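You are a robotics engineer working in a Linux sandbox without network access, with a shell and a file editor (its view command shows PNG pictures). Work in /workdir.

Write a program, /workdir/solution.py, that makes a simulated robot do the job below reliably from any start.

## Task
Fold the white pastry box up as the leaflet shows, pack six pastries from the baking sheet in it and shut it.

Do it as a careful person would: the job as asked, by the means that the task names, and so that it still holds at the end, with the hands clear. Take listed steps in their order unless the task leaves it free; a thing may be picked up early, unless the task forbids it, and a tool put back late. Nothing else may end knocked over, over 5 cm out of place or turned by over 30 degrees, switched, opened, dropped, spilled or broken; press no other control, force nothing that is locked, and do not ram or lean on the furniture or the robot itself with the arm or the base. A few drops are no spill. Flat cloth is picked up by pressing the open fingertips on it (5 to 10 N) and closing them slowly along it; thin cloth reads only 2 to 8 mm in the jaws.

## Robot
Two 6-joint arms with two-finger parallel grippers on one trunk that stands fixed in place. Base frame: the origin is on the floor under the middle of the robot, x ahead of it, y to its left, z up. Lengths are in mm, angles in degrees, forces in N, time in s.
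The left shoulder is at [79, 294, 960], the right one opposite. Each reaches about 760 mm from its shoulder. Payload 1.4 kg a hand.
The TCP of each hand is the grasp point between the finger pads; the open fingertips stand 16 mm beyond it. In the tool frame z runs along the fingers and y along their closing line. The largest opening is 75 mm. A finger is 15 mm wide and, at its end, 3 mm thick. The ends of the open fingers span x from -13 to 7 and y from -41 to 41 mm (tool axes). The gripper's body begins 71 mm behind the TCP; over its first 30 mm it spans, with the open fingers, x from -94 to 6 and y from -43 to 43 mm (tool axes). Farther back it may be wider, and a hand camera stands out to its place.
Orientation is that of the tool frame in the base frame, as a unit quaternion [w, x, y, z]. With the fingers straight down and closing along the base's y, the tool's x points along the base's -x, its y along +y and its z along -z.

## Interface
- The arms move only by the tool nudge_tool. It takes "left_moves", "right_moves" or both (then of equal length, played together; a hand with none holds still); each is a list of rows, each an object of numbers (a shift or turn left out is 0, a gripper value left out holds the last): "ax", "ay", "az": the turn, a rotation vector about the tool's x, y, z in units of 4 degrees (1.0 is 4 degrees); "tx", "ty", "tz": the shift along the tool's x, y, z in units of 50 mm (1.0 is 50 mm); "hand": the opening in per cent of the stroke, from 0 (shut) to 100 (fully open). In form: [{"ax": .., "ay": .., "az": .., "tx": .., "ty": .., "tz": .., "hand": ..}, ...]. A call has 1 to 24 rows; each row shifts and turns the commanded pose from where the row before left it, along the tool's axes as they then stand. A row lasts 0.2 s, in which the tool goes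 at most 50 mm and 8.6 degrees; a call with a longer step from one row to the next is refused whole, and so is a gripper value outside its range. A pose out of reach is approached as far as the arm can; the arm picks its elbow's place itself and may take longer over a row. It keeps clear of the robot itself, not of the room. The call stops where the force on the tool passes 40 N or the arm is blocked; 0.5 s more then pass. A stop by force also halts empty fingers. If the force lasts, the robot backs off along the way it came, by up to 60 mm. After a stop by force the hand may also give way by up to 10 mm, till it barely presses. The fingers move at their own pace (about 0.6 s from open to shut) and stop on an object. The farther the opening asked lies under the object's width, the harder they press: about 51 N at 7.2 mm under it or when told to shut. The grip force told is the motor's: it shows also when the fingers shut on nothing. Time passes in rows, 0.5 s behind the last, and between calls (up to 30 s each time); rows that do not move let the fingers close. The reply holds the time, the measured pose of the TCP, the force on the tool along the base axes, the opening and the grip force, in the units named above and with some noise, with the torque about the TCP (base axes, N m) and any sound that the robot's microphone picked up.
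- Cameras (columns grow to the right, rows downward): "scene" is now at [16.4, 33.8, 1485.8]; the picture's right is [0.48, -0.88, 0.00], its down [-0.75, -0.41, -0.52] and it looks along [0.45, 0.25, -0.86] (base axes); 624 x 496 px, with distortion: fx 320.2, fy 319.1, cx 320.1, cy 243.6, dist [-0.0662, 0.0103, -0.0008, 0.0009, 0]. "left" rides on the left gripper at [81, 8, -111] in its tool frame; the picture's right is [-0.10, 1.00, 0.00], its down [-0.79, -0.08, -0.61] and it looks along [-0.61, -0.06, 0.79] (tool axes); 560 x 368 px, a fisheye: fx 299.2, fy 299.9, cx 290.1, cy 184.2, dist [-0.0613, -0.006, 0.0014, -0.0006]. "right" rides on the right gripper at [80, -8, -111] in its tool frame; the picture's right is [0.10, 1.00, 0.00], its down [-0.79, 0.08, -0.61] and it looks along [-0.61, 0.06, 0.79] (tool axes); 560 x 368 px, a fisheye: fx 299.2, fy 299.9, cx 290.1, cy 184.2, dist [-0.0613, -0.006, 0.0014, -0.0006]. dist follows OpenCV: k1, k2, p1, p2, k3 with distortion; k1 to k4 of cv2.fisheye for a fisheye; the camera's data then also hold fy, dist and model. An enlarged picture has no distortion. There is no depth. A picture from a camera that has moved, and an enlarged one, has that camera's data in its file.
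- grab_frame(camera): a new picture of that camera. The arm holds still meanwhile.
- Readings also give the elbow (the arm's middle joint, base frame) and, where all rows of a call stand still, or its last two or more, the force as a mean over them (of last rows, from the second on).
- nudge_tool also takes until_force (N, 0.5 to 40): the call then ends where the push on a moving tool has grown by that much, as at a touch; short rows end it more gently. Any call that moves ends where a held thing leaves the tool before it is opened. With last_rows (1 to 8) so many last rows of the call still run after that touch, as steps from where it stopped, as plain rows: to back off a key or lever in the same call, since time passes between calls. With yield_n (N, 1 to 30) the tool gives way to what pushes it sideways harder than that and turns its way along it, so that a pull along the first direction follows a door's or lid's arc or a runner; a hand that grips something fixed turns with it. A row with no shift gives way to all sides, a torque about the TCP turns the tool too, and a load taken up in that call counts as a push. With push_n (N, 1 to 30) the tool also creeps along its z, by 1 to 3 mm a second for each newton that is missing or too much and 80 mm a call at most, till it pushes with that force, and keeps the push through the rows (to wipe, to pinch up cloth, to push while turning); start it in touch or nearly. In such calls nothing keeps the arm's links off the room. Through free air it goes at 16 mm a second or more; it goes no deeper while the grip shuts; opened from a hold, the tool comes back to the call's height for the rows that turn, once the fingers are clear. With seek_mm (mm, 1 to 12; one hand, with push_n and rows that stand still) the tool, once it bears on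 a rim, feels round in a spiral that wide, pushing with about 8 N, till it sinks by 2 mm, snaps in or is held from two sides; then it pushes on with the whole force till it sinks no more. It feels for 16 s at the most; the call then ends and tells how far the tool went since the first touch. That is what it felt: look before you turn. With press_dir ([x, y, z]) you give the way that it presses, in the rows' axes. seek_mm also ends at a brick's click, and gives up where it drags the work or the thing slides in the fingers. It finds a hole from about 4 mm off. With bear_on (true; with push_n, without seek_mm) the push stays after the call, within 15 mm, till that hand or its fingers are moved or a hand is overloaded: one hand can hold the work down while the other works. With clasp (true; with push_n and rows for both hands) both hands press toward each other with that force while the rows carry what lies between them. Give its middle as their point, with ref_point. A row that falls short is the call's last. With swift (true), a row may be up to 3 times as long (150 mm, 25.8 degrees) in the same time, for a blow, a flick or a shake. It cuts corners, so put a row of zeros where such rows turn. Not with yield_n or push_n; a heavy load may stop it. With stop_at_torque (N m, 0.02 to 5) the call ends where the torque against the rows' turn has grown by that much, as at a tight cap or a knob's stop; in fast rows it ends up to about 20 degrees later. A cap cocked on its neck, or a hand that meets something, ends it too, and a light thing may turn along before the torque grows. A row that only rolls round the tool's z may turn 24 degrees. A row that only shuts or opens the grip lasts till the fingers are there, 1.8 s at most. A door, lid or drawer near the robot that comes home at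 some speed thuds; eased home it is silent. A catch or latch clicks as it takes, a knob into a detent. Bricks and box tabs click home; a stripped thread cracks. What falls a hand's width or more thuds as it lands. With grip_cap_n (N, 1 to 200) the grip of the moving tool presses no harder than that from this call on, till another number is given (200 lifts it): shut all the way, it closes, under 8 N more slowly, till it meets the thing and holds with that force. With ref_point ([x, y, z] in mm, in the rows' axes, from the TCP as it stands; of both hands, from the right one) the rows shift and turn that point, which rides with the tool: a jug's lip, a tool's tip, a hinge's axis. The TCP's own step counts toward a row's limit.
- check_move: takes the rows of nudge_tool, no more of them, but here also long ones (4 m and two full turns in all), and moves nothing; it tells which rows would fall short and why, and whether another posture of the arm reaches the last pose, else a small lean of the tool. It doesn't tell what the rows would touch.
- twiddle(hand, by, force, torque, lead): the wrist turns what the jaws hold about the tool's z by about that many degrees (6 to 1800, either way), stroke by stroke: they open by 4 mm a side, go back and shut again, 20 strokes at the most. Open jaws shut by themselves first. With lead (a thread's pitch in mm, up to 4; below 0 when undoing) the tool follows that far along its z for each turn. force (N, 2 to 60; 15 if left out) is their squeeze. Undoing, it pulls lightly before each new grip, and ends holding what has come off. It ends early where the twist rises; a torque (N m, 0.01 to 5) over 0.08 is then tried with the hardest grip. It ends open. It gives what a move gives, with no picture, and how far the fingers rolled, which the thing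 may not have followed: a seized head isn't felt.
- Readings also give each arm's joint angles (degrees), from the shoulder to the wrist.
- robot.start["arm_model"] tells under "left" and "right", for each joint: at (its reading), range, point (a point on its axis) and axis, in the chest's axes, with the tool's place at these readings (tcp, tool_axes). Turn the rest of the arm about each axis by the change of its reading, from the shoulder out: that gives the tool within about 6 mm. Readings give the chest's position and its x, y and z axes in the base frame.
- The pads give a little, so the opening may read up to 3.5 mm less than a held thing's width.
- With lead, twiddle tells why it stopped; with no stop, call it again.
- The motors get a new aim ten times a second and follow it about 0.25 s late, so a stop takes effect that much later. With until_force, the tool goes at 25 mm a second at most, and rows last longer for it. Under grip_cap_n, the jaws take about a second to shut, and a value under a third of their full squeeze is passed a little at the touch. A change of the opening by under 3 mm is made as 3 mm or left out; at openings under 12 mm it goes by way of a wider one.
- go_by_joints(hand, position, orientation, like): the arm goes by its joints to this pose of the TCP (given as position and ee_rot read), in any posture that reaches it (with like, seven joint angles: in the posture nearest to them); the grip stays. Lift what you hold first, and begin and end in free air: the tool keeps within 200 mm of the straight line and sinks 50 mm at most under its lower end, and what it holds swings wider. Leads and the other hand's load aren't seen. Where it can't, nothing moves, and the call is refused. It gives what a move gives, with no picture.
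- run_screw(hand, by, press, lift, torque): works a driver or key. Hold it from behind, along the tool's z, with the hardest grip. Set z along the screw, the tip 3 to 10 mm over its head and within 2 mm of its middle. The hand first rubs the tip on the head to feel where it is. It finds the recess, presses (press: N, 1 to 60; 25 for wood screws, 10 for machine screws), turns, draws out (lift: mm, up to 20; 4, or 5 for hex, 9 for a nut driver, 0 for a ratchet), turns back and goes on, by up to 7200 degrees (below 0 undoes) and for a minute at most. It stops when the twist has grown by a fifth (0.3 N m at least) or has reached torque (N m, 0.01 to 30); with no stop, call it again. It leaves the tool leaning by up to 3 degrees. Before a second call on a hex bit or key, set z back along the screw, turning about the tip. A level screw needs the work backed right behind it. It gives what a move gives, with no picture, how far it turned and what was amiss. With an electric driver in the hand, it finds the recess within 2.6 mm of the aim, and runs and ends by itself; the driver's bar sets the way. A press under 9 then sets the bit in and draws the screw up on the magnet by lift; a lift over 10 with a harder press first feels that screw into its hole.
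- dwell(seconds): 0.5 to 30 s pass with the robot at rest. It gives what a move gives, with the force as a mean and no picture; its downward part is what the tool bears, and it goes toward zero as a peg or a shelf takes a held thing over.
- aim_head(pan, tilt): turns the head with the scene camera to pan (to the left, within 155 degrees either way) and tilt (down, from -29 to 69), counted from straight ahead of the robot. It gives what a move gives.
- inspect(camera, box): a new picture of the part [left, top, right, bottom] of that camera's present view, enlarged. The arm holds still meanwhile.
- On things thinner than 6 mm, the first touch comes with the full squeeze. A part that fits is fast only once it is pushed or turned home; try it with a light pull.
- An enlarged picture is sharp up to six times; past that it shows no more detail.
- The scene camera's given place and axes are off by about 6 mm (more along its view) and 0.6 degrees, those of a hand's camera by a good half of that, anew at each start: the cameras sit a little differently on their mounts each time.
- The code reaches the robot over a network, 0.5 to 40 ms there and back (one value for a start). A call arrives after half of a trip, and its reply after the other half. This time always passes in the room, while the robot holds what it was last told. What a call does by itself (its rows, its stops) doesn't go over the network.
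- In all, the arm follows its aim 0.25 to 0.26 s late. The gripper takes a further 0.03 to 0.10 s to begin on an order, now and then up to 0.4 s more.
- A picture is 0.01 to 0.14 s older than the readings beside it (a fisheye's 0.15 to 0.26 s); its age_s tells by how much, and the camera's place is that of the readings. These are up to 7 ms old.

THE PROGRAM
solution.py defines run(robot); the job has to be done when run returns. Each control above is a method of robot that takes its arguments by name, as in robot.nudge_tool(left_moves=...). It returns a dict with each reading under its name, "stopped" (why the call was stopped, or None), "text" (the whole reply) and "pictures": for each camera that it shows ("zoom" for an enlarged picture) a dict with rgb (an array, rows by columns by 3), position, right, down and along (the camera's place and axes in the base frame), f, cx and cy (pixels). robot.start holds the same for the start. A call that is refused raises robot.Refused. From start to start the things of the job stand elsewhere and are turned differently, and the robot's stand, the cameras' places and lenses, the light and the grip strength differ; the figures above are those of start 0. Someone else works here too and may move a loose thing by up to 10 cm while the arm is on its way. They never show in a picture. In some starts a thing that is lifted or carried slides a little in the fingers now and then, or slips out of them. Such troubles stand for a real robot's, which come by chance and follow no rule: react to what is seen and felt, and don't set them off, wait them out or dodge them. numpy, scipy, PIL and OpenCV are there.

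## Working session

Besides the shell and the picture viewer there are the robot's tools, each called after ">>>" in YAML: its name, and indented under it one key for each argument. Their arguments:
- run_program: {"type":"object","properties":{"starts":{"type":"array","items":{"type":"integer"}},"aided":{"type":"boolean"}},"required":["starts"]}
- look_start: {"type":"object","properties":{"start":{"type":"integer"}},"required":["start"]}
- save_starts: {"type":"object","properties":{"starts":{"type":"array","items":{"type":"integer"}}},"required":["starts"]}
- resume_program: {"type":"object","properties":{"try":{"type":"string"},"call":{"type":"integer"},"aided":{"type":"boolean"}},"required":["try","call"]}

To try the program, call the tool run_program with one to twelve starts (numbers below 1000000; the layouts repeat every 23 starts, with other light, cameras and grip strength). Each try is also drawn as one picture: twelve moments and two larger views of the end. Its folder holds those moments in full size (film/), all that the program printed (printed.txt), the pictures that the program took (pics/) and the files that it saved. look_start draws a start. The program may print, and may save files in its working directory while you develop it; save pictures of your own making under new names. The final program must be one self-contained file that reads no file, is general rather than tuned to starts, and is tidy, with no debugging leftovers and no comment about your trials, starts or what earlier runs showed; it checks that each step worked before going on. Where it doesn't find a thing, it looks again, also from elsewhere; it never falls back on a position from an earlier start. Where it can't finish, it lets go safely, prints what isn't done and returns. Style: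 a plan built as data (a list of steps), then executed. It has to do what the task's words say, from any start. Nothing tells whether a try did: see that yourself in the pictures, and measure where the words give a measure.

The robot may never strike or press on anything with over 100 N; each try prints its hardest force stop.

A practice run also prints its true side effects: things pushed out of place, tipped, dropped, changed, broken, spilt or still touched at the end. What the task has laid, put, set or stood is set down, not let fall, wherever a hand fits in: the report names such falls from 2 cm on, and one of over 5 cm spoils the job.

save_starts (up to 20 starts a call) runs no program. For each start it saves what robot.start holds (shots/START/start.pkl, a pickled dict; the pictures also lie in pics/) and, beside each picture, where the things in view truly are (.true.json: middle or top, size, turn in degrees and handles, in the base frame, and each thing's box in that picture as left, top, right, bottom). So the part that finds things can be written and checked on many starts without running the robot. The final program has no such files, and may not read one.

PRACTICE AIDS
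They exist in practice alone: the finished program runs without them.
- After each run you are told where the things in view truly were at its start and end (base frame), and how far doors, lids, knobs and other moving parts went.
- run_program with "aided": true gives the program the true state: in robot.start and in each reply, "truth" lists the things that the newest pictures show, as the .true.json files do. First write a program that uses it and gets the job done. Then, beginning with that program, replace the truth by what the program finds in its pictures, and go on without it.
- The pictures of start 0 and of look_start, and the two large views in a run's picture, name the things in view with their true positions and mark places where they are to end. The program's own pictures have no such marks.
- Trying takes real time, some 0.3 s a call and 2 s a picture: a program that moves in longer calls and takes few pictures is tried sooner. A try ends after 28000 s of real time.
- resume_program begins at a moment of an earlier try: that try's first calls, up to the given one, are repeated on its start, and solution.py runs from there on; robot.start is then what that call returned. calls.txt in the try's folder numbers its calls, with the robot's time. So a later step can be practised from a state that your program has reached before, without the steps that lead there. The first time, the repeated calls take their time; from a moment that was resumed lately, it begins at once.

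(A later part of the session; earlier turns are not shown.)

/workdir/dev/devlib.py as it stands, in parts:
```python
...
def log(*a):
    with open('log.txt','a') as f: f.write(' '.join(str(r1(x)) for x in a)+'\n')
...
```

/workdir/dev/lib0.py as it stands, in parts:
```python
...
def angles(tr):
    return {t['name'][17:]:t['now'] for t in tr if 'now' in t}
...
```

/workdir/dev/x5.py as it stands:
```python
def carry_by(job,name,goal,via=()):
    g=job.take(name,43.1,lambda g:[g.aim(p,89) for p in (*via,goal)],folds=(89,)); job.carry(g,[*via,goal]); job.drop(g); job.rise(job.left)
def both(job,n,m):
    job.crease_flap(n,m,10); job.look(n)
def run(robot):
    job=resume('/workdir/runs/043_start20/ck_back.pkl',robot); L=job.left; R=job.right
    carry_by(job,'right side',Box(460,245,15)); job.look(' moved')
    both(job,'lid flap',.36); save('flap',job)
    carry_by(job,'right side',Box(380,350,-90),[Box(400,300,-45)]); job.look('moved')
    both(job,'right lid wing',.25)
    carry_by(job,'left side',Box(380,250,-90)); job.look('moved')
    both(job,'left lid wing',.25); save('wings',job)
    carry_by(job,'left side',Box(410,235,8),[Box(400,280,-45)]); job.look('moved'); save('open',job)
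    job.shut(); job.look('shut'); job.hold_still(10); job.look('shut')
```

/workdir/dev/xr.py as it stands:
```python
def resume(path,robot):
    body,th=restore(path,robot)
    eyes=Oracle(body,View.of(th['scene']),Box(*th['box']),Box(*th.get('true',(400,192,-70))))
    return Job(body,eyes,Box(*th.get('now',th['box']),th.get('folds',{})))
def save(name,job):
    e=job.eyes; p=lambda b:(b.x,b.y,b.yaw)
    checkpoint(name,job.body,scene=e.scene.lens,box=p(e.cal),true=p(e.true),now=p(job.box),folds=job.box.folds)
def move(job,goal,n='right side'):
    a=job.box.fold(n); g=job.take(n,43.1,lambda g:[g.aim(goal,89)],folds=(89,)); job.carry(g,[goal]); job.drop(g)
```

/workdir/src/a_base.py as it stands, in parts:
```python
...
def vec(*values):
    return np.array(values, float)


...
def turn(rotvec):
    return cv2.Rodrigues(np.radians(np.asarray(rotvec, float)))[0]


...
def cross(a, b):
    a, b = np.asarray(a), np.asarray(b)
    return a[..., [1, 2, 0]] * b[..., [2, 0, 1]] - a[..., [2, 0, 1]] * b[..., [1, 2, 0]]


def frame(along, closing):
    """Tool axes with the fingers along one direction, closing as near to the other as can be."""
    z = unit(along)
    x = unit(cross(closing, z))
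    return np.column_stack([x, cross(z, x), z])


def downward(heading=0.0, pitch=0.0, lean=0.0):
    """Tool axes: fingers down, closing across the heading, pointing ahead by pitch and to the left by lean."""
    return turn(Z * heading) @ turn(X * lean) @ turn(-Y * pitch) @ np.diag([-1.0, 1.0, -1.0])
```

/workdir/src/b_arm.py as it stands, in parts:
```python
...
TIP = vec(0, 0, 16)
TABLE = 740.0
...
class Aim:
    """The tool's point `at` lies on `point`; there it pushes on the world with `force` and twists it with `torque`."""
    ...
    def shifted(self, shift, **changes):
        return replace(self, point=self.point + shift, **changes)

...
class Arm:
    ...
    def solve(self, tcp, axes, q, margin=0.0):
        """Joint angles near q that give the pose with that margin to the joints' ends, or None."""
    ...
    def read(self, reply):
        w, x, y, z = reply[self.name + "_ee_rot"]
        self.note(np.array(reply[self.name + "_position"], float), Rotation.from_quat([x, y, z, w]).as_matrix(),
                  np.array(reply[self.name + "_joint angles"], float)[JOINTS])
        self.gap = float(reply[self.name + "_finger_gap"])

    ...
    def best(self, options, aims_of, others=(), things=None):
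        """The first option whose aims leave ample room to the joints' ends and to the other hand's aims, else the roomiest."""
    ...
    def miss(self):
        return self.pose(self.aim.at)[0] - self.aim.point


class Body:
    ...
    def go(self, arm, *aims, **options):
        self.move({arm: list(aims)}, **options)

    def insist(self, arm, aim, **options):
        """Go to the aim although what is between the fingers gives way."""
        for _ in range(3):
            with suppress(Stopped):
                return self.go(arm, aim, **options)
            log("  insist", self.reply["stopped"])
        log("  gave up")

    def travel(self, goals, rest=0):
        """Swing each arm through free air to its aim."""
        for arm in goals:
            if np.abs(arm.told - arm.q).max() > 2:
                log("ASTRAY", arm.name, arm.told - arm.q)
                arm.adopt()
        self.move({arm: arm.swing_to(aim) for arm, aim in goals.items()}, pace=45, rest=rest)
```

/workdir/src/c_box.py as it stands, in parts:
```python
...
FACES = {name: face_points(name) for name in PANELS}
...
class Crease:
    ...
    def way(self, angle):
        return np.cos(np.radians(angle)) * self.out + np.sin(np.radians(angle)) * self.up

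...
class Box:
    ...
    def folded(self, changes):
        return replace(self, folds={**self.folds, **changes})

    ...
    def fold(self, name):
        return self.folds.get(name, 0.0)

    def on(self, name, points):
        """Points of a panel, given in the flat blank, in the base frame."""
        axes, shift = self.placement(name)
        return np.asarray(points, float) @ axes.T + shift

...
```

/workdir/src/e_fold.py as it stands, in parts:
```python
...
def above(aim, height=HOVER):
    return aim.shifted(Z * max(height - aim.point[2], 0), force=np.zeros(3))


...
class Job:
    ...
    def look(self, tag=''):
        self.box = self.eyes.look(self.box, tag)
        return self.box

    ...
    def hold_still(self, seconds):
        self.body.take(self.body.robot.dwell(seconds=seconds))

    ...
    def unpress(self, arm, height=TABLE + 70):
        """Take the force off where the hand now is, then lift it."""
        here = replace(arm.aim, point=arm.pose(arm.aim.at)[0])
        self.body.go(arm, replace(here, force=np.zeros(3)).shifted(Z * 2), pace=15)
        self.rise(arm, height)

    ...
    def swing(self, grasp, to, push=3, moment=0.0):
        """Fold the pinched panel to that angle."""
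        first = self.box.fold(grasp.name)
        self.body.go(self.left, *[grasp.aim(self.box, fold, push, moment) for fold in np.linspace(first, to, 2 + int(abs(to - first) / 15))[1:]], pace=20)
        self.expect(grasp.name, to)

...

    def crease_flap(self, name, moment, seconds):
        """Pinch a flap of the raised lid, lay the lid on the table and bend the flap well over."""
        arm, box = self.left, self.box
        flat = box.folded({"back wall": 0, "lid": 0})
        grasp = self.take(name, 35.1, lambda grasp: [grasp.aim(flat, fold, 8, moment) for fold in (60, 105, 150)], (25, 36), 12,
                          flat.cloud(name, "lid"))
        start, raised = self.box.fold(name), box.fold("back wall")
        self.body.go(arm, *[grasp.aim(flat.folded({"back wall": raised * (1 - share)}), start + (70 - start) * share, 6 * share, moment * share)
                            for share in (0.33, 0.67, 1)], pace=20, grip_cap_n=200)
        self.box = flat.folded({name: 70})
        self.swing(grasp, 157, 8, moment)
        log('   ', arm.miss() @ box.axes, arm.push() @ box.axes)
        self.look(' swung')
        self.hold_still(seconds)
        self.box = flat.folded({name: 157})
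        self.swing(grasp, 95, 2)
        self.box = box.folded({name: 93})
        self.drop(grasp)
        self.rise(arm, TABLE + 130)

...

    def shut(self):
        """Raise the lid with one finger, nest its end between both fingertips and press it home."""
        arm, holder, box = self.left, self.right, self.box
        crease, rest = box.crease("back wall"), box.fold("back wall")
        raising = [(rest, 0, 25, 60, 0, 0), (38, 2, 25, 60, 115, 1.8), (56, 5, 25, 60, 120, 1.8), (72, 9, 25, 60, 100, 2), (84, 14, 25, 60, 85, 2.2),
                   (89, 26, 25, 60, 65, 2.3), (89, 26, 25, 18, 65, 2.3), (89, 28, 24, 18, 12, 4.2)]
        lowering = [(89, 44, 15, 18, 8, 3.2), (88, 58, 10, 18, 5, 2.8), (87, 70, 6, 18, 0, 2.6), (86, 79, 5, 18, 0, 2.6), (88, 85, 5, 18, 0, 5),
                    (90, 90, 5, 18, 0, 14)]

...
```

```bash
cd /workdir; dev/lg 'rs|ls|rfe|rbe|lfe|lbe|wt|iw' | grep -v -E 'pinch|take |moved'
```

```text
03:07
    [-2.7  4.6 -0.6] [-3.7 -2.8 -6.7]
[310 572s]  swung: [455.5 246.4  14.6] tilt 17 fw?=89 bw=17 lf=159
[318 590s] lid flap: [458.8 241.3  14.2] tilt 0 fw?=89 bw=18 lf=92
CHECKPOINT flap call 318
    [-5.8 -4.4  0.4] [ 2.5  1.1 -7.9]
[336 623s]  swung: [380.6 340.7 -88.2] tilt 15 fw?=89 bw=15 lf=92 rlw=159
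[344 640s] right lid wing: [382.6 338.5 -90. ] tilt 0 fw?=89 bw=16 lf=92 rlw=94
    [ 3.4  2.5 -0.8] [-0.7 -2.6 -7. ]
[362 666s]  swung: [385.6 241.2 -90.2] tilt 15 fw?=89 bw=15 llw=157 lf=92 rlw=94
[370 683s] left lid wing: [378.  246.7 -90.9] tilt 0 fw?=89 bw=15 llw=92 l=-2 lf=92 rlw=94
CHECKPOINT wings call 370
CHECKPOINT open call 381
  shut (45, 1, -12) [-40.  -73.3  26. ] [ 0.6  0.1 -0.8]
   (38, 2, 25, 60, 115, 1.8) miss [-1.4 -8.3  0.8] F [-0.2 -0.2  0.8] 60.2
[389 713s]  shut: [406.9 242.2   7.2] tilt 1 fw=90 bw?=15 llw=92 l=6 lf=92 rlw=94
   (56, 5, 25, 60, 120, 1.8) miss [-2.9 -4.1 -2.3] F [-0.1 -0.5  1.8] 60.2
[391 715s]  shut: [406.9 242.2   7.2] tilt 1 fw=91 bw?=15 llw?=92 l=10 lf=92 rlw=94
   (72, 9, 25, 60, 100, 2) miss [-2.2 -5.4 -2.9] F [-0.7 -0.7  2. ] 60.2
[393 717s]  shut: [406.9 242.2   7.2] tilt 1 fw=90 bw?=15 llw?=92 l=10 lf=92 rlw=94
   (84, 14, 25, 60, 85, 2.2) miss [-2.9 -5.3 -2.6] F [-0.4 -0.7  1.2] 60.2
[395 718s]  shut: [406.9 242.2   7.2] tilt 1 fw=90 bw?=15 llw?=92 l=10 lf=92 rlw=94
   (89, 26, 25, 60, 65, 2.3) miss [-3.  -2.4 -4.9] F [-0.9 -0.7  1.2] 60.2
[397 720s]  shut: [406.9 242.2   7.2] tilt 1 fw=91 bw?=15 llw=92 l=27 lf=92 rlw=94
   (89, 26, 25, 18, 65, 2.3) miss [-3.4 -6.  -4.6] F [-0.7  0.1  1.4] 37.2
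[399 721s]  shut: [406.9 242.2   7.2] tilt 1 fw=90 bw?=15 llw=92 l=26 lf=92 rlw=94
   (89, 28, 24, 18, 12, 4.2) miss [-3.9 -0.9 -7.4] F [-0.6  0.4 -1.3] 18.2
[401 722s]  shut: [406.9 242.2   7.2] tilt 0 fw=90 bw?=15 llw=92 l=30 lf=113 rlw=94
[403 725s]  free: [407.  242.6   7.2] tilt 0 fw?=90 bw?=15 llw=92 l=30 lf=113 rlw=94
   (89, 44, 15, 18, 8, 3.2) miss [-3.6  1.6 -5.4] F [-0.8  0.2 -1. ] 18.2
[405 726s]  shut: [407.5 240.4   7.3] tilt 0 fw=89 bw?=15 llw=92 l=44 lf=110 rlw=94
   (88, 58, 10, 18, 5, 2.8) miss [-3.6  1.7 -4.8] F [-0.5 -0.2 -0.8] 18.2
[407 727s]  shut: [407.5 240.4   7.3] tilt 0 fw=89 bw?=15 llw=92 l=57 lf=106 rlw=94
   (87, 70, 6, 18, 0, 2.6) miss [-3.6  2.4 -4. ] F [-0.5  0.1 -1. ] 18.4
[409 729s]  shut: [407.5 240.4   7.3] tilt 0 fw=89 bw?=15 llw?=92 l=68 lf=101 rlw=94
   (86, 79, 5, 18, 0, 2.6) miss [-3.4  2.5 -6.2] F [-0.8  0.4  0.2] 17.9
[411 730s]  shut: [407.3 240.5   7.1] tilt 0 fw=89 bw?=15 llw?=92 l=77 lf=96 rlw=94
   (88, 85, 5, 18, 0, 5) miss [ -9.6   4.3 -14.2] F [-1.   0.2  0.9] 17.9
[413 731s]  shut: [404.  240.4   6.9] tilt 0 fw=89 bw?=15 llw?=92 l=89 lf=95 rlw=94
   (90, 90, 5, 18, 0, 14) miss [-9.7  7.  -1.2] F [ -0.2   0.3 -14.2] 17.9
[415 732s]  shut: [403.3 240.4   6.9] tilt 0 fw=89 bw?=15 llw?=92 l=91 lf=95 rlw=94
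[417 743s]  pressed: [403.3 240.4   6.9] tilt 0 fw=89 bw?=15 llw?=92 l=91 lf=95 rlw=94
[422 745s] shut: [404.7 236.5   5.7] tilt 0 fw=89 bw?=15 llw=92 l=54 lf=95 rlw=94
[426 756s] shut: [404.7 236.5   5.7] tilt 0 fw=89 bw?=15 llw=92 l=54 lf=95 rlw=94
```

```bash
cd /workdir; python3 - <<'E'
s=open('src/e_fold.py').read()
a=s.index('    def shut(self):')
s=s[:a]+'''    def on_flap(self, u, wall, lid, flap, radius):
        """A point on the flap's outer face, and the force there that holds lid and flap at these angles."""
        shape = self.box.folded({"back wall": wall, "lid": lid, "lid flap": flap})
        point, axis = shape.on("lid flap", (u, 263 + radius, 0)), shape.crease("lid").axis
        hinge = shape.crease("lid" if wall > 80 else "back wall").origin
        levers = [cross(axis, point - origin) / 1000 for origin in (hinge, shape.crease("lid flap").origin)]
        normal = shape.crease("lid flap").way(flap + 90)
        if flap < self.box.fold("lid flap") + 14:
            return point, normal * 0.28 / (levers[0] @ normal)
        return point, np.linalg.solve(levers + [axis], [0.3, min(0.31, 0.0066 * (flap - self.box.fold("lid flap"))), 0])

    def shut(self):
        """Swing the lid over by its flap, then tuck the flap in with one hand while the other backs the box."""
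        left, right, box = self.left, self.right, self.box
        crease, rest, flap = box.crease("back wall"), box.fold("back wall"), box.fold("lid flap")
        raising = [(rest, 0, flap, 28), (36, 1, flap + 6, 28), (56, 3, flap + 7, 28), (74, 7, flap + 7, 28), (84, 16, flap + 8, 25),
                   (88, 30, flap + 8, 20), (89, 46, flap + 8, 15)]
        tucking = [(89, 46, flap + 12), (89, 53, flap + 18), (90, 59, flap + 28), (90, 65, 94), (90, 70, 104), (90, 76, 105), (90, 81, 101)]

        def clamp(option):
            u, lean = option
            axes = turn(box.axes[:, 1] * lean) @ frame(-Z, box.axes[:, 1])
            aim = Aim(box.at(u, -73.3, 26), axes, 26)
            return [aim.shifted(-axes[:, 2] * 45), aim]

        def lifts(option):
            u, side, lean = option
            aims = []
            for *folds, tilt in raising:
                point, force = self.on_flap(u, *folds, 16)
                axes = turn(-crease.axis * tilt) @ turn(box.axes[:, 1] * lean) @ frame(-Z, side * crease.out)
                aims.append(Aim(point, axes, 0, TIP - Y * side * 2, force * bool(aims)))
            near = aims[0].shifted(crease.out * 18)
            return [near.shifted(Z * 45), near] + aims

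        def tucks(option):
            u, tilt, lean, side = option
            axes = turn(box.axes[:, 1] * lean) @ turn(crease.axis * tilt) @ frame(-Z, side * crease.out)
            at = TIP + X * (5 if axes[2, 0] < 0 else -4)
            aims = [Aim(point, axes, 0, at, force) for point, force in (self.on_flap(u, *folds, 22) for folds in tucking)]
            return [aims[0].shifted(Z * 25 - crease.out * 40, force=np.zeros(3)), aims[0].shifted(Z * 12, force=np.zeros(3))] + aims

        def backs(tilt):
            axes = turn(-crease.axis * tilt) @ frame(-Z, cross(-Z, crease.out))
            aims = [Aim(box.at(tuck[0], 78, 44), axes, 50, vec(-19, 0, -2), -(aim.force @ crease.out) * (crease.out + 0.3 * Z)) for aim in tucks(tuck)[2:]]
            return [aims[0].shifted(Z * 70 + crease.out * 30, force=np.zeros(3)), aims[0].shifted(crease.out * 20, force=np.zeros(3))] + aims

        over, held = clamp(right.best([(u, lean) for lean in (-35, -25, -45) for u in (-60, -40, -78)], clamp,
                                      things=box.on("left side", FACES["left side"])))
        tuck = right.best([(-25, tilt, lean, side) for tilt in (40, 50, 30) for lean in (-15, -30) for side in (1, -1)], lambda option: tucks(option)[::2])
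        lift = left.best([(u, side, lean) for lean in (0, -12) for u in (50, 30) for side in (1, -1)], lifts, [over, held] + tucks(tuck)[:3])
        back = left.best([25, 35, 15], lambda option: backs(option)[::2], tucks(tuck)[2:])
        log('  shut', tuck, lift, back)
        path = lifts(lift)
        self.body.travel({right: above(over, TABLE + 100), left: above(path[0], TABLE + 150)})
        self.body.go(right, over, held, pace=20)
        self.body.go(right, replace(held, gap=0), rest=1, grip_cap_n=40)
        self.body.go(right, replace(held, gap=0, force=-4 * Z), pace=10)
        self.body.go(left, *path[:3], pace=20)
        for stage, aim in zip(raising[1:], path[3:]):
            self.body.insist(left, aim, pace=12)
            log('  ', stage, 'miss', left.miss() @ box.axes, 'F', left.push() @ box.axes, aim.force @ box.axes)
            self.look(' lift')
            if stage[0] == 84:
                away = held.shifted(Z * 12 - held.axes[:, 2] * 20)
                self.body.go(right, held, held, held, away, away.shifted(Z * 30 + crease.out * -60))
                self.look(' free')
        pushes, stops = tucks(tuck), backs(back)
        self.body.travel({right: pushes[0]})
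        self.body.go(right, *pushes[1:3], pace=12)
        self.look(' both')
        self.body.go(left, left.aim.shifted(Z * 10, force=np.zeros(3)), left.aim.shifted(Z * 30 + crease.out * 60, force=np.zeros(3)), pace=15)
        self.look(' handed')
        self.body.travel({left: stops[0]})
        self.body.go(left, *stops[1:3], pace=15)
        self.look(' backed')
        for stage, push, stop in zip(tucking[1:], pushes[3:], stops[3:]):
            self.body.move({right: [push], left: [stop]}, pace=10)
            log('  ', stage, 'miss', right.miss() @ box.axes, left.miss() @ box.axes, 'F', right.push() @ box.axes, left.push() @ box.axes, push.force @ box.axes)
            self.look(' tuck')
        free = {arm: replace(arm.aim, force=np.zeros(3)) for arm in (left, right)}
        self.body.move({right: [free[right], free[right].shifted(Z * 10 - crease.out * 25), pushes[0].shifted(-crease.out * 80)],
                        left: [free[left], stops[1], stops[0]]}, pace=12)
        self.look(' tucked')
        home = Aim(self.box.at(0, -50, 46), downward(0, 0), 0, force=-Z * 15)
        self.body.travel({left: above(home, TABLE + 110)})
        self.body.go(left, home.shifted(Z * 30, force=np.zeros(3)), home.shifted(Z * 10, force=-4 * Z), home, pace=10)
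        self.hold_still(10)
        self.look(' pressed')
        self.unpress(left, TABLE + 150)
'''
s=s.replace("def crease_flap(self, name, moment, seconds):","def crease_flap(self, name, moment, to, seconds):")
s=s.replace("for fold in (60, 105, 150)], (25, 36), 12,","for fold in (60, 105, min(to, 150))], (25, 36), 12,")
s=s.replace("self.swing(grasp, 157, 8, moment)","self.swing(grasp, to, 8, moment)").replace("flat.folded({name: 157})","flat.folded({name: to})").replace("self.swing(grasp, 95, 2)","self.swing(grasp, 0.58 * to + 3, 2)").replace("box.folded({name: 93})","box.folded({name: 0.58 * to})")
open('src/e_fold.py','w').write(s)
s=open('dev/x5.py').read()
s=s.replace("job.crease_flap(n,m,10)","job.crease_flap(n,m,*((100,1) if 'flap' in n else (157,10)))").replace("job.hold_still(10); job.look('shut')","job.hold_still(30); job.look('shut')")
open('dev/x5.py','w').write(s)
E
dev/mk xr.py x5.py; python3 dev/fake.py 20 2>&1 | tail -4; grep -vE 'look|pinch|CHECK' /tmp/dry/log.txt | tail -22 | cut -c1-170
```

```text
built
  File "<string>", line 1288, in run
  File "<string>", line 1157, in shut
  File "<string>", line 337, in best
Failed: the left hand cannot reach [421. 517. 858.]
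  take (Grasp(name='right side', length=43.1, side=1, along=0, slant=0, depth=14.0), 90.0)
  take (Grasp(name='lid flap', length=35.1, side=-1, along=0, slant=20, depth=12), 25)
    [-2.1 -1.  -0.1] [-0.1  0.  -0.9]
  take (Grasp(name='right side', length=43.1, side=1, along=0, slant=0, depth=14.0), 90.0)
  take (Grasp(name='right lid wing', length=35.1, side=1, along=0, slant=-20, depth=12), 36)
  !! call 33: hands 606 table -6 plate 104
    [-1.6 -1.4 -4.2] [ 0.4  0.6 -0.5]
  !! call 34: hands 704 table 5 plate 104
  take (Grasp(name='left side', length=43.1, side=-1, along=0, slant=0, depth=14.0), 89.7)
  take (Grasp(name='left lid wing', length=35.1, side=-1, along=0, slant=20, depth=12), 36)
  !! call 51: hands 550 table 1 plate 104
    [ 1.6 -1.4 -4.2] [-0.4  0.6 -0.4]
  take (Grasp(name='left side', length=43.1, side=-1, along=0, slant=0, depth=14.0), 89.7)
```

```bash
cd /workdir; ls src dev; wc -l src/*.py; cat src/a_base.py src/b_arm.py
```

```text
dev:
calfit.pkl
devlib.py
e1.py
e2.py
e3.py
f1.py
f10.py
f11.py
f2.py
f3.py
f4.py
f5.py
f6.py
f7.py
f8.py
f9.py
fake.py
lg
lib0.py
mk
mont.py
off.py
v1.py
v2.py
v3.py
v4.py
v5.py
v6.py
v7.py
v8.py
v9.py
vis0.py
x1.py
x2.py
x3.py
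x4.py
x5.py
xc.py
xr.py

src:
a_base.py
b_arm.py
c_box.py
d_see.py
e_fold.py
   61 src/a_base.py
  348 src/b_arm.py
  176 src/c_box.py
  169 src/d_see.py
  442 src/e_fold.py
 1196 total
"""Fold the white pastry box up, pack six pastries in it and shut it.

Lengths are in mm, angles in degrees, forces in N. The box frame has u toward the box's right side,
v toward its lid and w up from the table, with the origin under the middle of its base.
"""
from contextlib import suppress
from dataclasses import dataclass, field, replace

import cv2
import numpy as np
from scipy.optimize import least_squares
from scipy.spatial import cKDTree
from scipy.spatial.transform import Rotation

X, Y, Z = np.eye(3)


class Failed(Exception):
    """A step cannot be done or did not work."""


class Stopped(Failed):
    """The robot ended a move early."""


def vec(*values):
    return np.array(values, float)


def unit(a):
    return a / np.linalg.norm(a, axis=-1, keepdims=True)


def turn(rotvec):
    return cv2.Rodrigues(np.radians(np.asarray(rotvec, float)))[0]


def turn_of(matrix):
    return np.degrees(Rotation.from_matrix(matrix).as_rotvec())


def wrap(angle):
    return (angle + 180) % 360 - 180


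def cross(a, b):
    a, b = np.asarray(a), np.asarray(b)
    return a[..., [1, 2, 0]] * b[..., [2, 0, 1]] - a[..., [2, 0, 1]] * b[..., [1, 2, 0]]


def frame(along, closing):
    """Tool axes with the fingers along one direction, closing as near to the other as can be."""
    z = unit(along)
    x = unit(cross(closing, z))
    return np.column_stack([x, cross(z, x), z])


def downward(heading=0.0, pitch=0.0, lean=0.0):
    """Tool axes: fingers down, closing across the heading, pointing ahead by pitch and to the left by lean."""
    return turn(Z * heading) @ turn(X * lean) @ turn(-Y * pitch) @ np.diag([-1.0, 1.0, -1.0])


# ---------------------------------------------------------------- arms

JOINTS = [0, 1, 3, 4, 5, 6]
STIFFNESS = np.radians([80, 80, 80, 10, 10, 10])     # N m per degree
DEAD_BAND = vec(0.2, 0.45, 0.5, 0.42, 0.3, 0.32)     # what friction keeps a joint short of its aim
FLEX = 0.08 / STIFFNESS                              # give that the motors' readings do not show
TORQUE_NOISE = vec(0.7, 1, 1, 0.1, 0.1, 0.1)
AMPLE = 12.0                                         # a margin to the joints' ends past which more is no better
STROKE = 75.0
TIP = vec(0, 0, 16)
TABLE = 740.0
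MOUNT_FRONT, MOUNT_TOP = 150.0, 895.0                # the plate that carries the arms
FINGER = np.array([(x, y, z) for z, wide, thick in ((16, 5, 2.5), (2, 16, 4), (-12, 28, 6), (-35, 56, 16), (-58, 85, 25))
                   for x in np.linspace(-wide, 6, 2 + wide // 30) for y in (0, thick)], float)
BULK = np.array([(x, y, z) for x in (-94, -60, -27, 6) for y in (-45, -15, 15, 45) for z in (-68, -100, -135)]
                + [(x, y, z) for x in (70, 106) for y in (-25, 0, 25) for z in (-102, -138)] + [(20, 0, -150), (45, 0, -140)]
                + [(-44 + 45 * np.cos(a), 45 * np.sin(a), z) for a in np.arange(8) * np.pi / 4 for z in range(-165, -290, -30)])


@dataclass
class Aim:
    """The tool's point `at` lies on `point`; there it pushes on the world with `force` and twists it with `torque`."""
    point: np.ndarray
    axes: np.ndarray
    gap: float = None
    at: np.ndarray = field(default_factory=TIP.copy)
    force: np.ndarray = field(default_factory=lambda: np.zeros(3))
    torque: np.ndarray = field(default_factory=lambda: np.zeros(3))

    def about(self, at):
        """The same pose, told by another point of the tool."""
        return replace(self, point=self.point + self.axes @ (at - self.at), at=at)

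    def shifted(self, shift, **changes):
        return replace(self, point=self.point + shift, **changes)

    def turned(self, origin, rotvec, **changes):
        step = turn(rotvec)
        return replace(self, point=origin + step @ (self.point - origin), axes=step @ self.axes, **changes)

    def tcp(self):
        return self.point - self.axes @ self.at

    def hull(self):
        """Points on the outside of the gripper, its camera and its wrist."""
        finger = FINGER + Y * (self.gap or 0) / 2
        return np.vstack([finger, finger * vec(1, -1, 1), BULK]) @ self.axes.T + self.tcp()

    def room(self):
        """How far the gripper, but for its fingers' ends, stays from the table and from the robot's plate."""
        points = self.hull()
        points = points[(points - self.tcp()) @ self.axes[:, 2] < -30]
        return points[:, 2].min() - TABLE, np.maximum(points[:, 0] - MOUNT_FRONT, points[:, 2] - MOUNT_TOP).min() - 8

    def clearance(self, points, spare=0.0):
        """About how far the points are from the hand; the last `spare` mm of the fingers do not count."""
        x, y, z = ((points - self.tcp()) @ self.axes).T
        y, half = np.abs(y), (self.gap or 0) / 2
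        wide, thick = np.interp(-z, [-16, 12, 58], [5, 28, 88]), np.interp(-z, [-16, 12, 55], [2.5, 6, 25])
        parts = [(x - 6, (-wide - x) * 0.7, half - y, y - half - thick, z - 16 + spare, -71 - z),
                 (x - 8, -94 - x, y - 45, z + 66, -140 - z),
                 (x - 106, 70 - x, y - 25, z + 102, -140 - z),
                 (x - 70, -x, y - 12, z + 130, -160 - z),
                 (np.hypot(x + 44, y) - 45, z + 135, -290 - z)]
        return min(np.max(part, axis=0).min() for part in parts)

    def toward(self, other, share):
        def mix(a, b):
            return a + (b - a) * share
        axes = turn(turn_of(other.axes @ self.axes.T) * share) @ self.axes
        return Aim(mix(self.point, other.point), axes, mix(self.gap, other.gap), mix(self.at, other.at),
                   mix(self.force, other.force), mix(self.torque, other.torque))


class Arm:
    """Kinematics of one arm, its measured errors, and what it was last told."""

    def __init__(self, start, name):
        model = start["arm_model"][name]
        chest, origin = np.array(start["chest axes"]).T, np.array(start["chest position"])
        self.name = name
        self.side = 1 if name == "left" else -1
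        self.home = np.array(model["at"], float)[JOINTS]
        self.range = np.array(model["range"], float)[JOINTS]
        self.points = np.array(model["point"])[JOINTS] @ chest.T + origin
        self.spins = unit(np.array(model["axis"])[JOINTS] @ chest.T)
        self.home_tcp = chest @ np.array(model["tcp"]) + origin
        self.home_axes = Rotation.from_matrix(chest @ np.array(model["tool_axes"]).T).as_matrix()
        self.offset = np.zeros(6)
        self.mount = np.zeros(6)
        self.read(start)
        self.adopt()
        camera, (tcp, axes) = start["pictures"][name], self.chain(self.q)[:2]
        frame = Rotation.from_matrix(np.column_stack([camera["right"], camera["down"], camera["along"]])).as_matrix()
        self.camera = axes.T @ (camera["position"] - tcp), axes.T @ frame

    def chain(self, q):
        """TCP, tool axes, and each joint's place and axis."""
        axes, shift, points, spins = np.eye(3), np.zeros(3), [], []
        for point, spin, angle in zip(self.points, self.spins, q - self.home):
            points.append(axes @ point + shift)
            spins.append(axes @ spin)
            step = turn(spin * angle)
            shift = shift + axes @ (point - step @ point)
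            axes = axes @ step
        return axes @ self.home_tcp + shift, axes @ self.home_axes, np.array(points), np.array(spins)

    def solve(self, tcp, axes, q, margin=0.0):
        """Joint angles near q that give the pose with that margin to the joints' ends, or None."""
        low, high = self.range[:, 0] + margin, self.range[:, 1] - margin
        for _ in range(40):
            place, frame, points, spins = self.chain(q)
            error = np.r_[tcp - place, 200 * np.radians(turn_of(axes @ frame.T))]
            if np.linalg.norm(error) < 0.03:
                return q
            jacobian = np.vstack([cross(spins, place - points).T, 200 * spins.T])
            step = np.degrees(np.linalg.solve(jacobian.T @ jacobian + 30 * np.eye(6), jacobian.T @ error))
            after = np.clip(q + step * min(1.0, 20 / np.abs(step).max()), low, high)
            if np.abs(after - q).max() < 1e-4:
                break
            q = after
        return None

    def levers(self, q, at):
        """Joint torques (N m) for each newton at the tool's point `at`."""
        tcp, axes, points, spins = self.chain(q)
        return cross(spins, tcp + axes @ at - points) / 1000

    def sag(self, q):
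        tcp, axes, points, spins = self.chain(q)
        masses = [(1, 1.47, (points[1] + points[2]) / 2), (2, 0.98, (points[2] + points[3]) / 2),
                  (3, 0.47, points[4]), (4, 0.4, points[5]), (5, 0.7, tcp + axes @ vec(-26, 0, -93))]
        torque = np.zeros(6)
        for last, mass, centre in masses:
            torque[:last + 1] -= 9.81e-3 * mass * cross(spins, centre - points)[:last + 1, 2]
        return FLEX * torque

    def note(self, tcp, axes, near):
        exact = self.solve(tcp, axes, near, -5)
        self.q = near if exact is None else exact

    def read(self, reply):
        w, x, y, z = reply[self.name + "_ee_rot"]
        self.note(np.array(reply[self.name + "_position"], float), Rotation.from_quat([x, y, z, w]).as_matrix(),
                  np.array(reply[self.name + "_joint angles"], float)[JOINTS])
        self.gap = float(reply[self.name + "_finger_gap"])

    def adopt(self):
        """Take the pose as read for the commanded one."""
        self.told = self.due = self.wanted = self.q.copy()
        self.slack = np.zeros(6)
        self.aim = Aim(*self.pose(), self.gap)

    def load(self):
        """Joint torques with which the arm presses on something."""
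        return STIFFNESS * (self.told - self.slack - self.q)

    def true_angles(self):
        return self.q + self.offset + self.sag(self.q) - FLEX * self.load()

    def pose(self, at=TIP):
        """Where the tool's point `at` truly is, and the tool's axes."""
        tcp, axes = self.chain(self.true_angles())[:2]
        return tcp + axes @ at, axes

    def push(self, at=None):
        """The force that the tool puts on the world, reckoned from how far the joints trail."""
        levers = self.levers(self.q, self.aim.at if at is None else at)
        return np.linalg.lstsq(levers / TORQUE_NOISE[:, None], self.load() / TORQUE_NOISE, rcond=None)[0]

    def middle(self, point):
        """A posture in the middle of the joints' ranges that faces the point."""
        def bearing(place):
            return np.degrees(np.arctan2(*(place - self.points[0])[1::-1]))
        wrist = self.chain(np.r_[self.home[:4], 90, 0])[0]
        return vec(self.home[0] + self.spins[0, 2] * wrap(bearing(point) - bearing(wrist)), 35, 95, 40, 90, 0)

    def angles_for(self, aim, near=None, margin=4.0):
        """The readings at which the tool is truly at the aim, and the torques for its force; None out of reach."""
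        q = self.solve(aim.tcp(), aim.axes, self.middle(aim.point) if near is None else near + self.offset, -4)
        if q is None:
            return None
        torque = self.levers(q, aim.at) @ aim.force + self.chain(q)[3] @ aim.torque
        q = q - self.offset - self.sag(q) + FLEX * torque
        for angles in (q, q + torque / STIFFNESS):
            if np.any(angles < self.range[:, 0] + margin) or np.any(angles > self.range[:, 1] - margin):
                return None
        return q, torque

    def row(self, gap):
        """The next row toward the joint angles that are due."""
        tcp, axes = self.chain(self.told)[:2]
        for share in 0.8 ** np.arange(20):
            told = self.due if share == 1 else self.told + share * (self.due - self.told)
            new_tcp, new_axes = self.chain(told)[:2]
            shift, angle = axes.T @ (new_tcp - tcp), turn_of(axes.T @ new_axes)
            if np.linalg.norm(shift) < 49 and np.linalg.norm(angle) < 8.4:
                break
        self.told = told
        row = dict(zip(("tx", "ty", "tz", "ax", "ay", "az"), map(float, np.r_[shift / 50, angle / 4])))
        row["hand"] = float(np.clip(100 * gap / STROKE, 0, 100))
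        return row

    def steps_to(self, aim, pace):
        """Number of rows from the last aim to this one."""
        shift = np.linalg.norm(aim.tcp() - self.aim.tcp()) + 2.5 * np.linalg.norm(aim.force - self.aim.force)
        angle = np.linalg.norm(turn_of(aim.axes @ self.aim.axes.T)) + 0.9 * np.linalg.norm(aim.force - self.aim.force)
        return int(np.ceil(max(shift / pace, angle / min(7.0, 0.5 * pace), 1)))

    def rows_to(self, aim, count):
        """Rows to the aim, with what friction and the wanted force take added to the command."""
        start = self.aim
        if abs(start.at[1] - aim.at[1]) > abs(start.gap - aim.gap) / 2 + 1 or np.any(start.at[::2] != aim.at[::2]):
            start = start.about(aim.at)
        rows = []
        for share in np.arange(1, count + 1) / count:
            between = start.toward(aim, share)
            found = self.angles_for(between, self.wanted, 0.8)
            if found is None:
                raise Failed(f"the {self.name} hand cannot reach {between.point.round()}")
            rows.append(self.row_for(*found, between.gap))
        self.aim = aim
        return rows

    def row_for(self, q, torque, gap):
        self.slack = np.clip(self.slack + 4 * (q - self.wanted), -DEAD_BAND, DEAD_BAND)
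        self.wanted = q
        self.due = q + torque / STIFFNESS + self.slack
        return self.row(gap)

    def swing_to(self, aim):
        """Aims on the way that the joints take to this one, kept as high as the lower end."""
        found = self.angles_for(aim)
        if found is None:
            raise Failed(f"the {self.name} hand cannot reach {aim.point.round()}")
        start, end = self.wanted + self.offset + self.sag(self.wanted), found[0] + self.offset + self.sag(found[0])
        count = int(np.ceil(np.abs(end - start).max() / 12))
        aims = []
        for share in np.arange(1, count) / max(count, 1):
            tcp, axes = self.chain(start + (end - start) * share)[:2]
            between = Aim(tcp + axes @ TIP, axes)
            low = min(self.aim.about(TIP).point[2], aim.about(TIP).point[2]) - between.point[2]
            aims.append(between.shifted(Z * low) if low > 0 and self.angles_for(between.shifted(Z * low)) else between)
        return [replace(between, gap=aim.gap) for between in aims] + [aim]

    def margin(self, aims):
        """How far the joints stay from their ends on the way through the aims; below 0 where one is out of reach."""
        least, near = 90.0, None
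        for aim in aims:
            found = self.angles_for(aim, near, 0.0) if min(aim.room()) > 7 else None
            if found is None:
                return -1.0
            near = found[0]
            told = near + found[1] / STIFFNESS
            if Aim(*self.chain(told)[:2], aim.gap, np.zeros(3)).room()[1] < 7:
                return -1.0
            least = min(least, *(np.minimum(near, told) - self.range[:, 0]), *(self.range[:, 1] - np.maximum(near, told)))
        return least

    def best(self, options, aims_of, others=(), things=None):
        """The first option whose aims leave ample room to the joints' ends and to the other hand's aims, else the roomiest."""
        tree = cKDTree(np.vstack([aim.hull() for aim in others])) if others else None
        chosen, most = None, 2.0
        for option in options:
            aims = aims_of(option)
            score = min(AMPLE, (min(tree.query(aim.hull())[0].min() for aim in aims) - 22) / 2) if others else AMPLE
            if things is not None and score > most:
                score = min(score, 1.5 * min(aim.clearance(things) for aim in aims))
            score = min(score, self.margin(aims)) if score > most else score
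            if score > most:
                chosen, most = option, score
            if most >= AMPLE:
                break
        if chosen is None:
            raise Failed(f"the {self.name} hand cannot reach {aims_of(options[0])[0].point.round()}")
        return chosen

    def miss(self):
        return self.pose(self.aim.at)[0] - self.aim.point


class Body:
    """Both arms and the cameras."""

    def __init__(self, robot):
        self.robot = robot
        self.left, self.right = Arm(robot.start, "left"), Arm(robot.start, "right")
        self.arms = (self.left, self.right)
        self.reply = robot.start

    def other(self, arm):
        return self.right if arm is self.left else self.left

    def take(self, reply):
        self.reply = reply
        for arm in self.arms:
            arm.read(reply)

    def play(self, rows, **options):
        for first in range(0, max(map(len, rows.values())), 24):
            moves = {arm.name + "_moves": part[first:first + 24] for arm, part in rows.items()}
            self.take(self.robot.nudge_tool(**moves, **options))
            if "ound" in self.reply["text"] or "heard" in self.reply["text"]: log("SOUND", [l for l in self.reply["text"].split("\n") if "ound" in l or "heard" in l])
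            if "short by" in self.reply["text"]: log("SHORT", [l for l in self.reply["text"].split("\n") if "short by" in l])
            if self.reply["stopped"]:
                for arm in rows:
                    arm.adopt()
                raise Stopped(f"a move was {self.reply['stopped']}")

    def move(self, paths, pace=35.0, rest=0, **options):
        """Lead each arm through its list of aims; the lists' items are reached together."""
        saved = {arm: dict(vars(arm)) for arm in paths}
        rows = {arm: [] for arm in paths}
        try:
            for index in range(max(map(len, paths.values()))):
                aims = {arm: path[min(index, len(path) - 1)] for arm, path in paths.items()}
                aims = {arm: aim if aim.gap is not None else replace(aim, gap=arm.aim.gap) for arm, aim in aims.items()}
                count = max(arm.steps_to(aim, pace) for arm, aim in aims.items())
                for arm, aim in aims.items():
                    rows[arm] += arm.rows_to(aim, count)
        except Failed:
            for arm, state in saved.items():
                vars(arm).update(state)
            raise
        while any(arm.told is not arm.due for arm in paths):
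            for arm in paths:
                rows[arm].append(arm.row(arm.aim.gap))
        self.play({arm: part + [{"hand": part[-1]["hand"]}] * rest for arm, part in rows.items()}, **options)

    def go(self, arm, *aims, **options):
        self.move({arm: list(aims)}, **options)

    def insist(self, arm, aim, **options):
        """Go to the aim although what is between the fingers gives way."""
        for _ in range(3):
            with suppress(Stopped):
                return self.go(arm, aim, **options)
            log("  insist", self.reply["stopped"])
        log("  gave up")

    def travel(self, goals, rest=0):
        """Swing each arm through free air to its aim."""
        for arm in goals:
            if np.abs(arm.told - arm.q).max() > 2:
                log("ASTRAY", arm.name, arm.told - arm.q)
                arm.adopt()
        self.move({arm: arm.swing_to(aim) for arm, aim in goals.items()}, pace=45, rest=rest)
```

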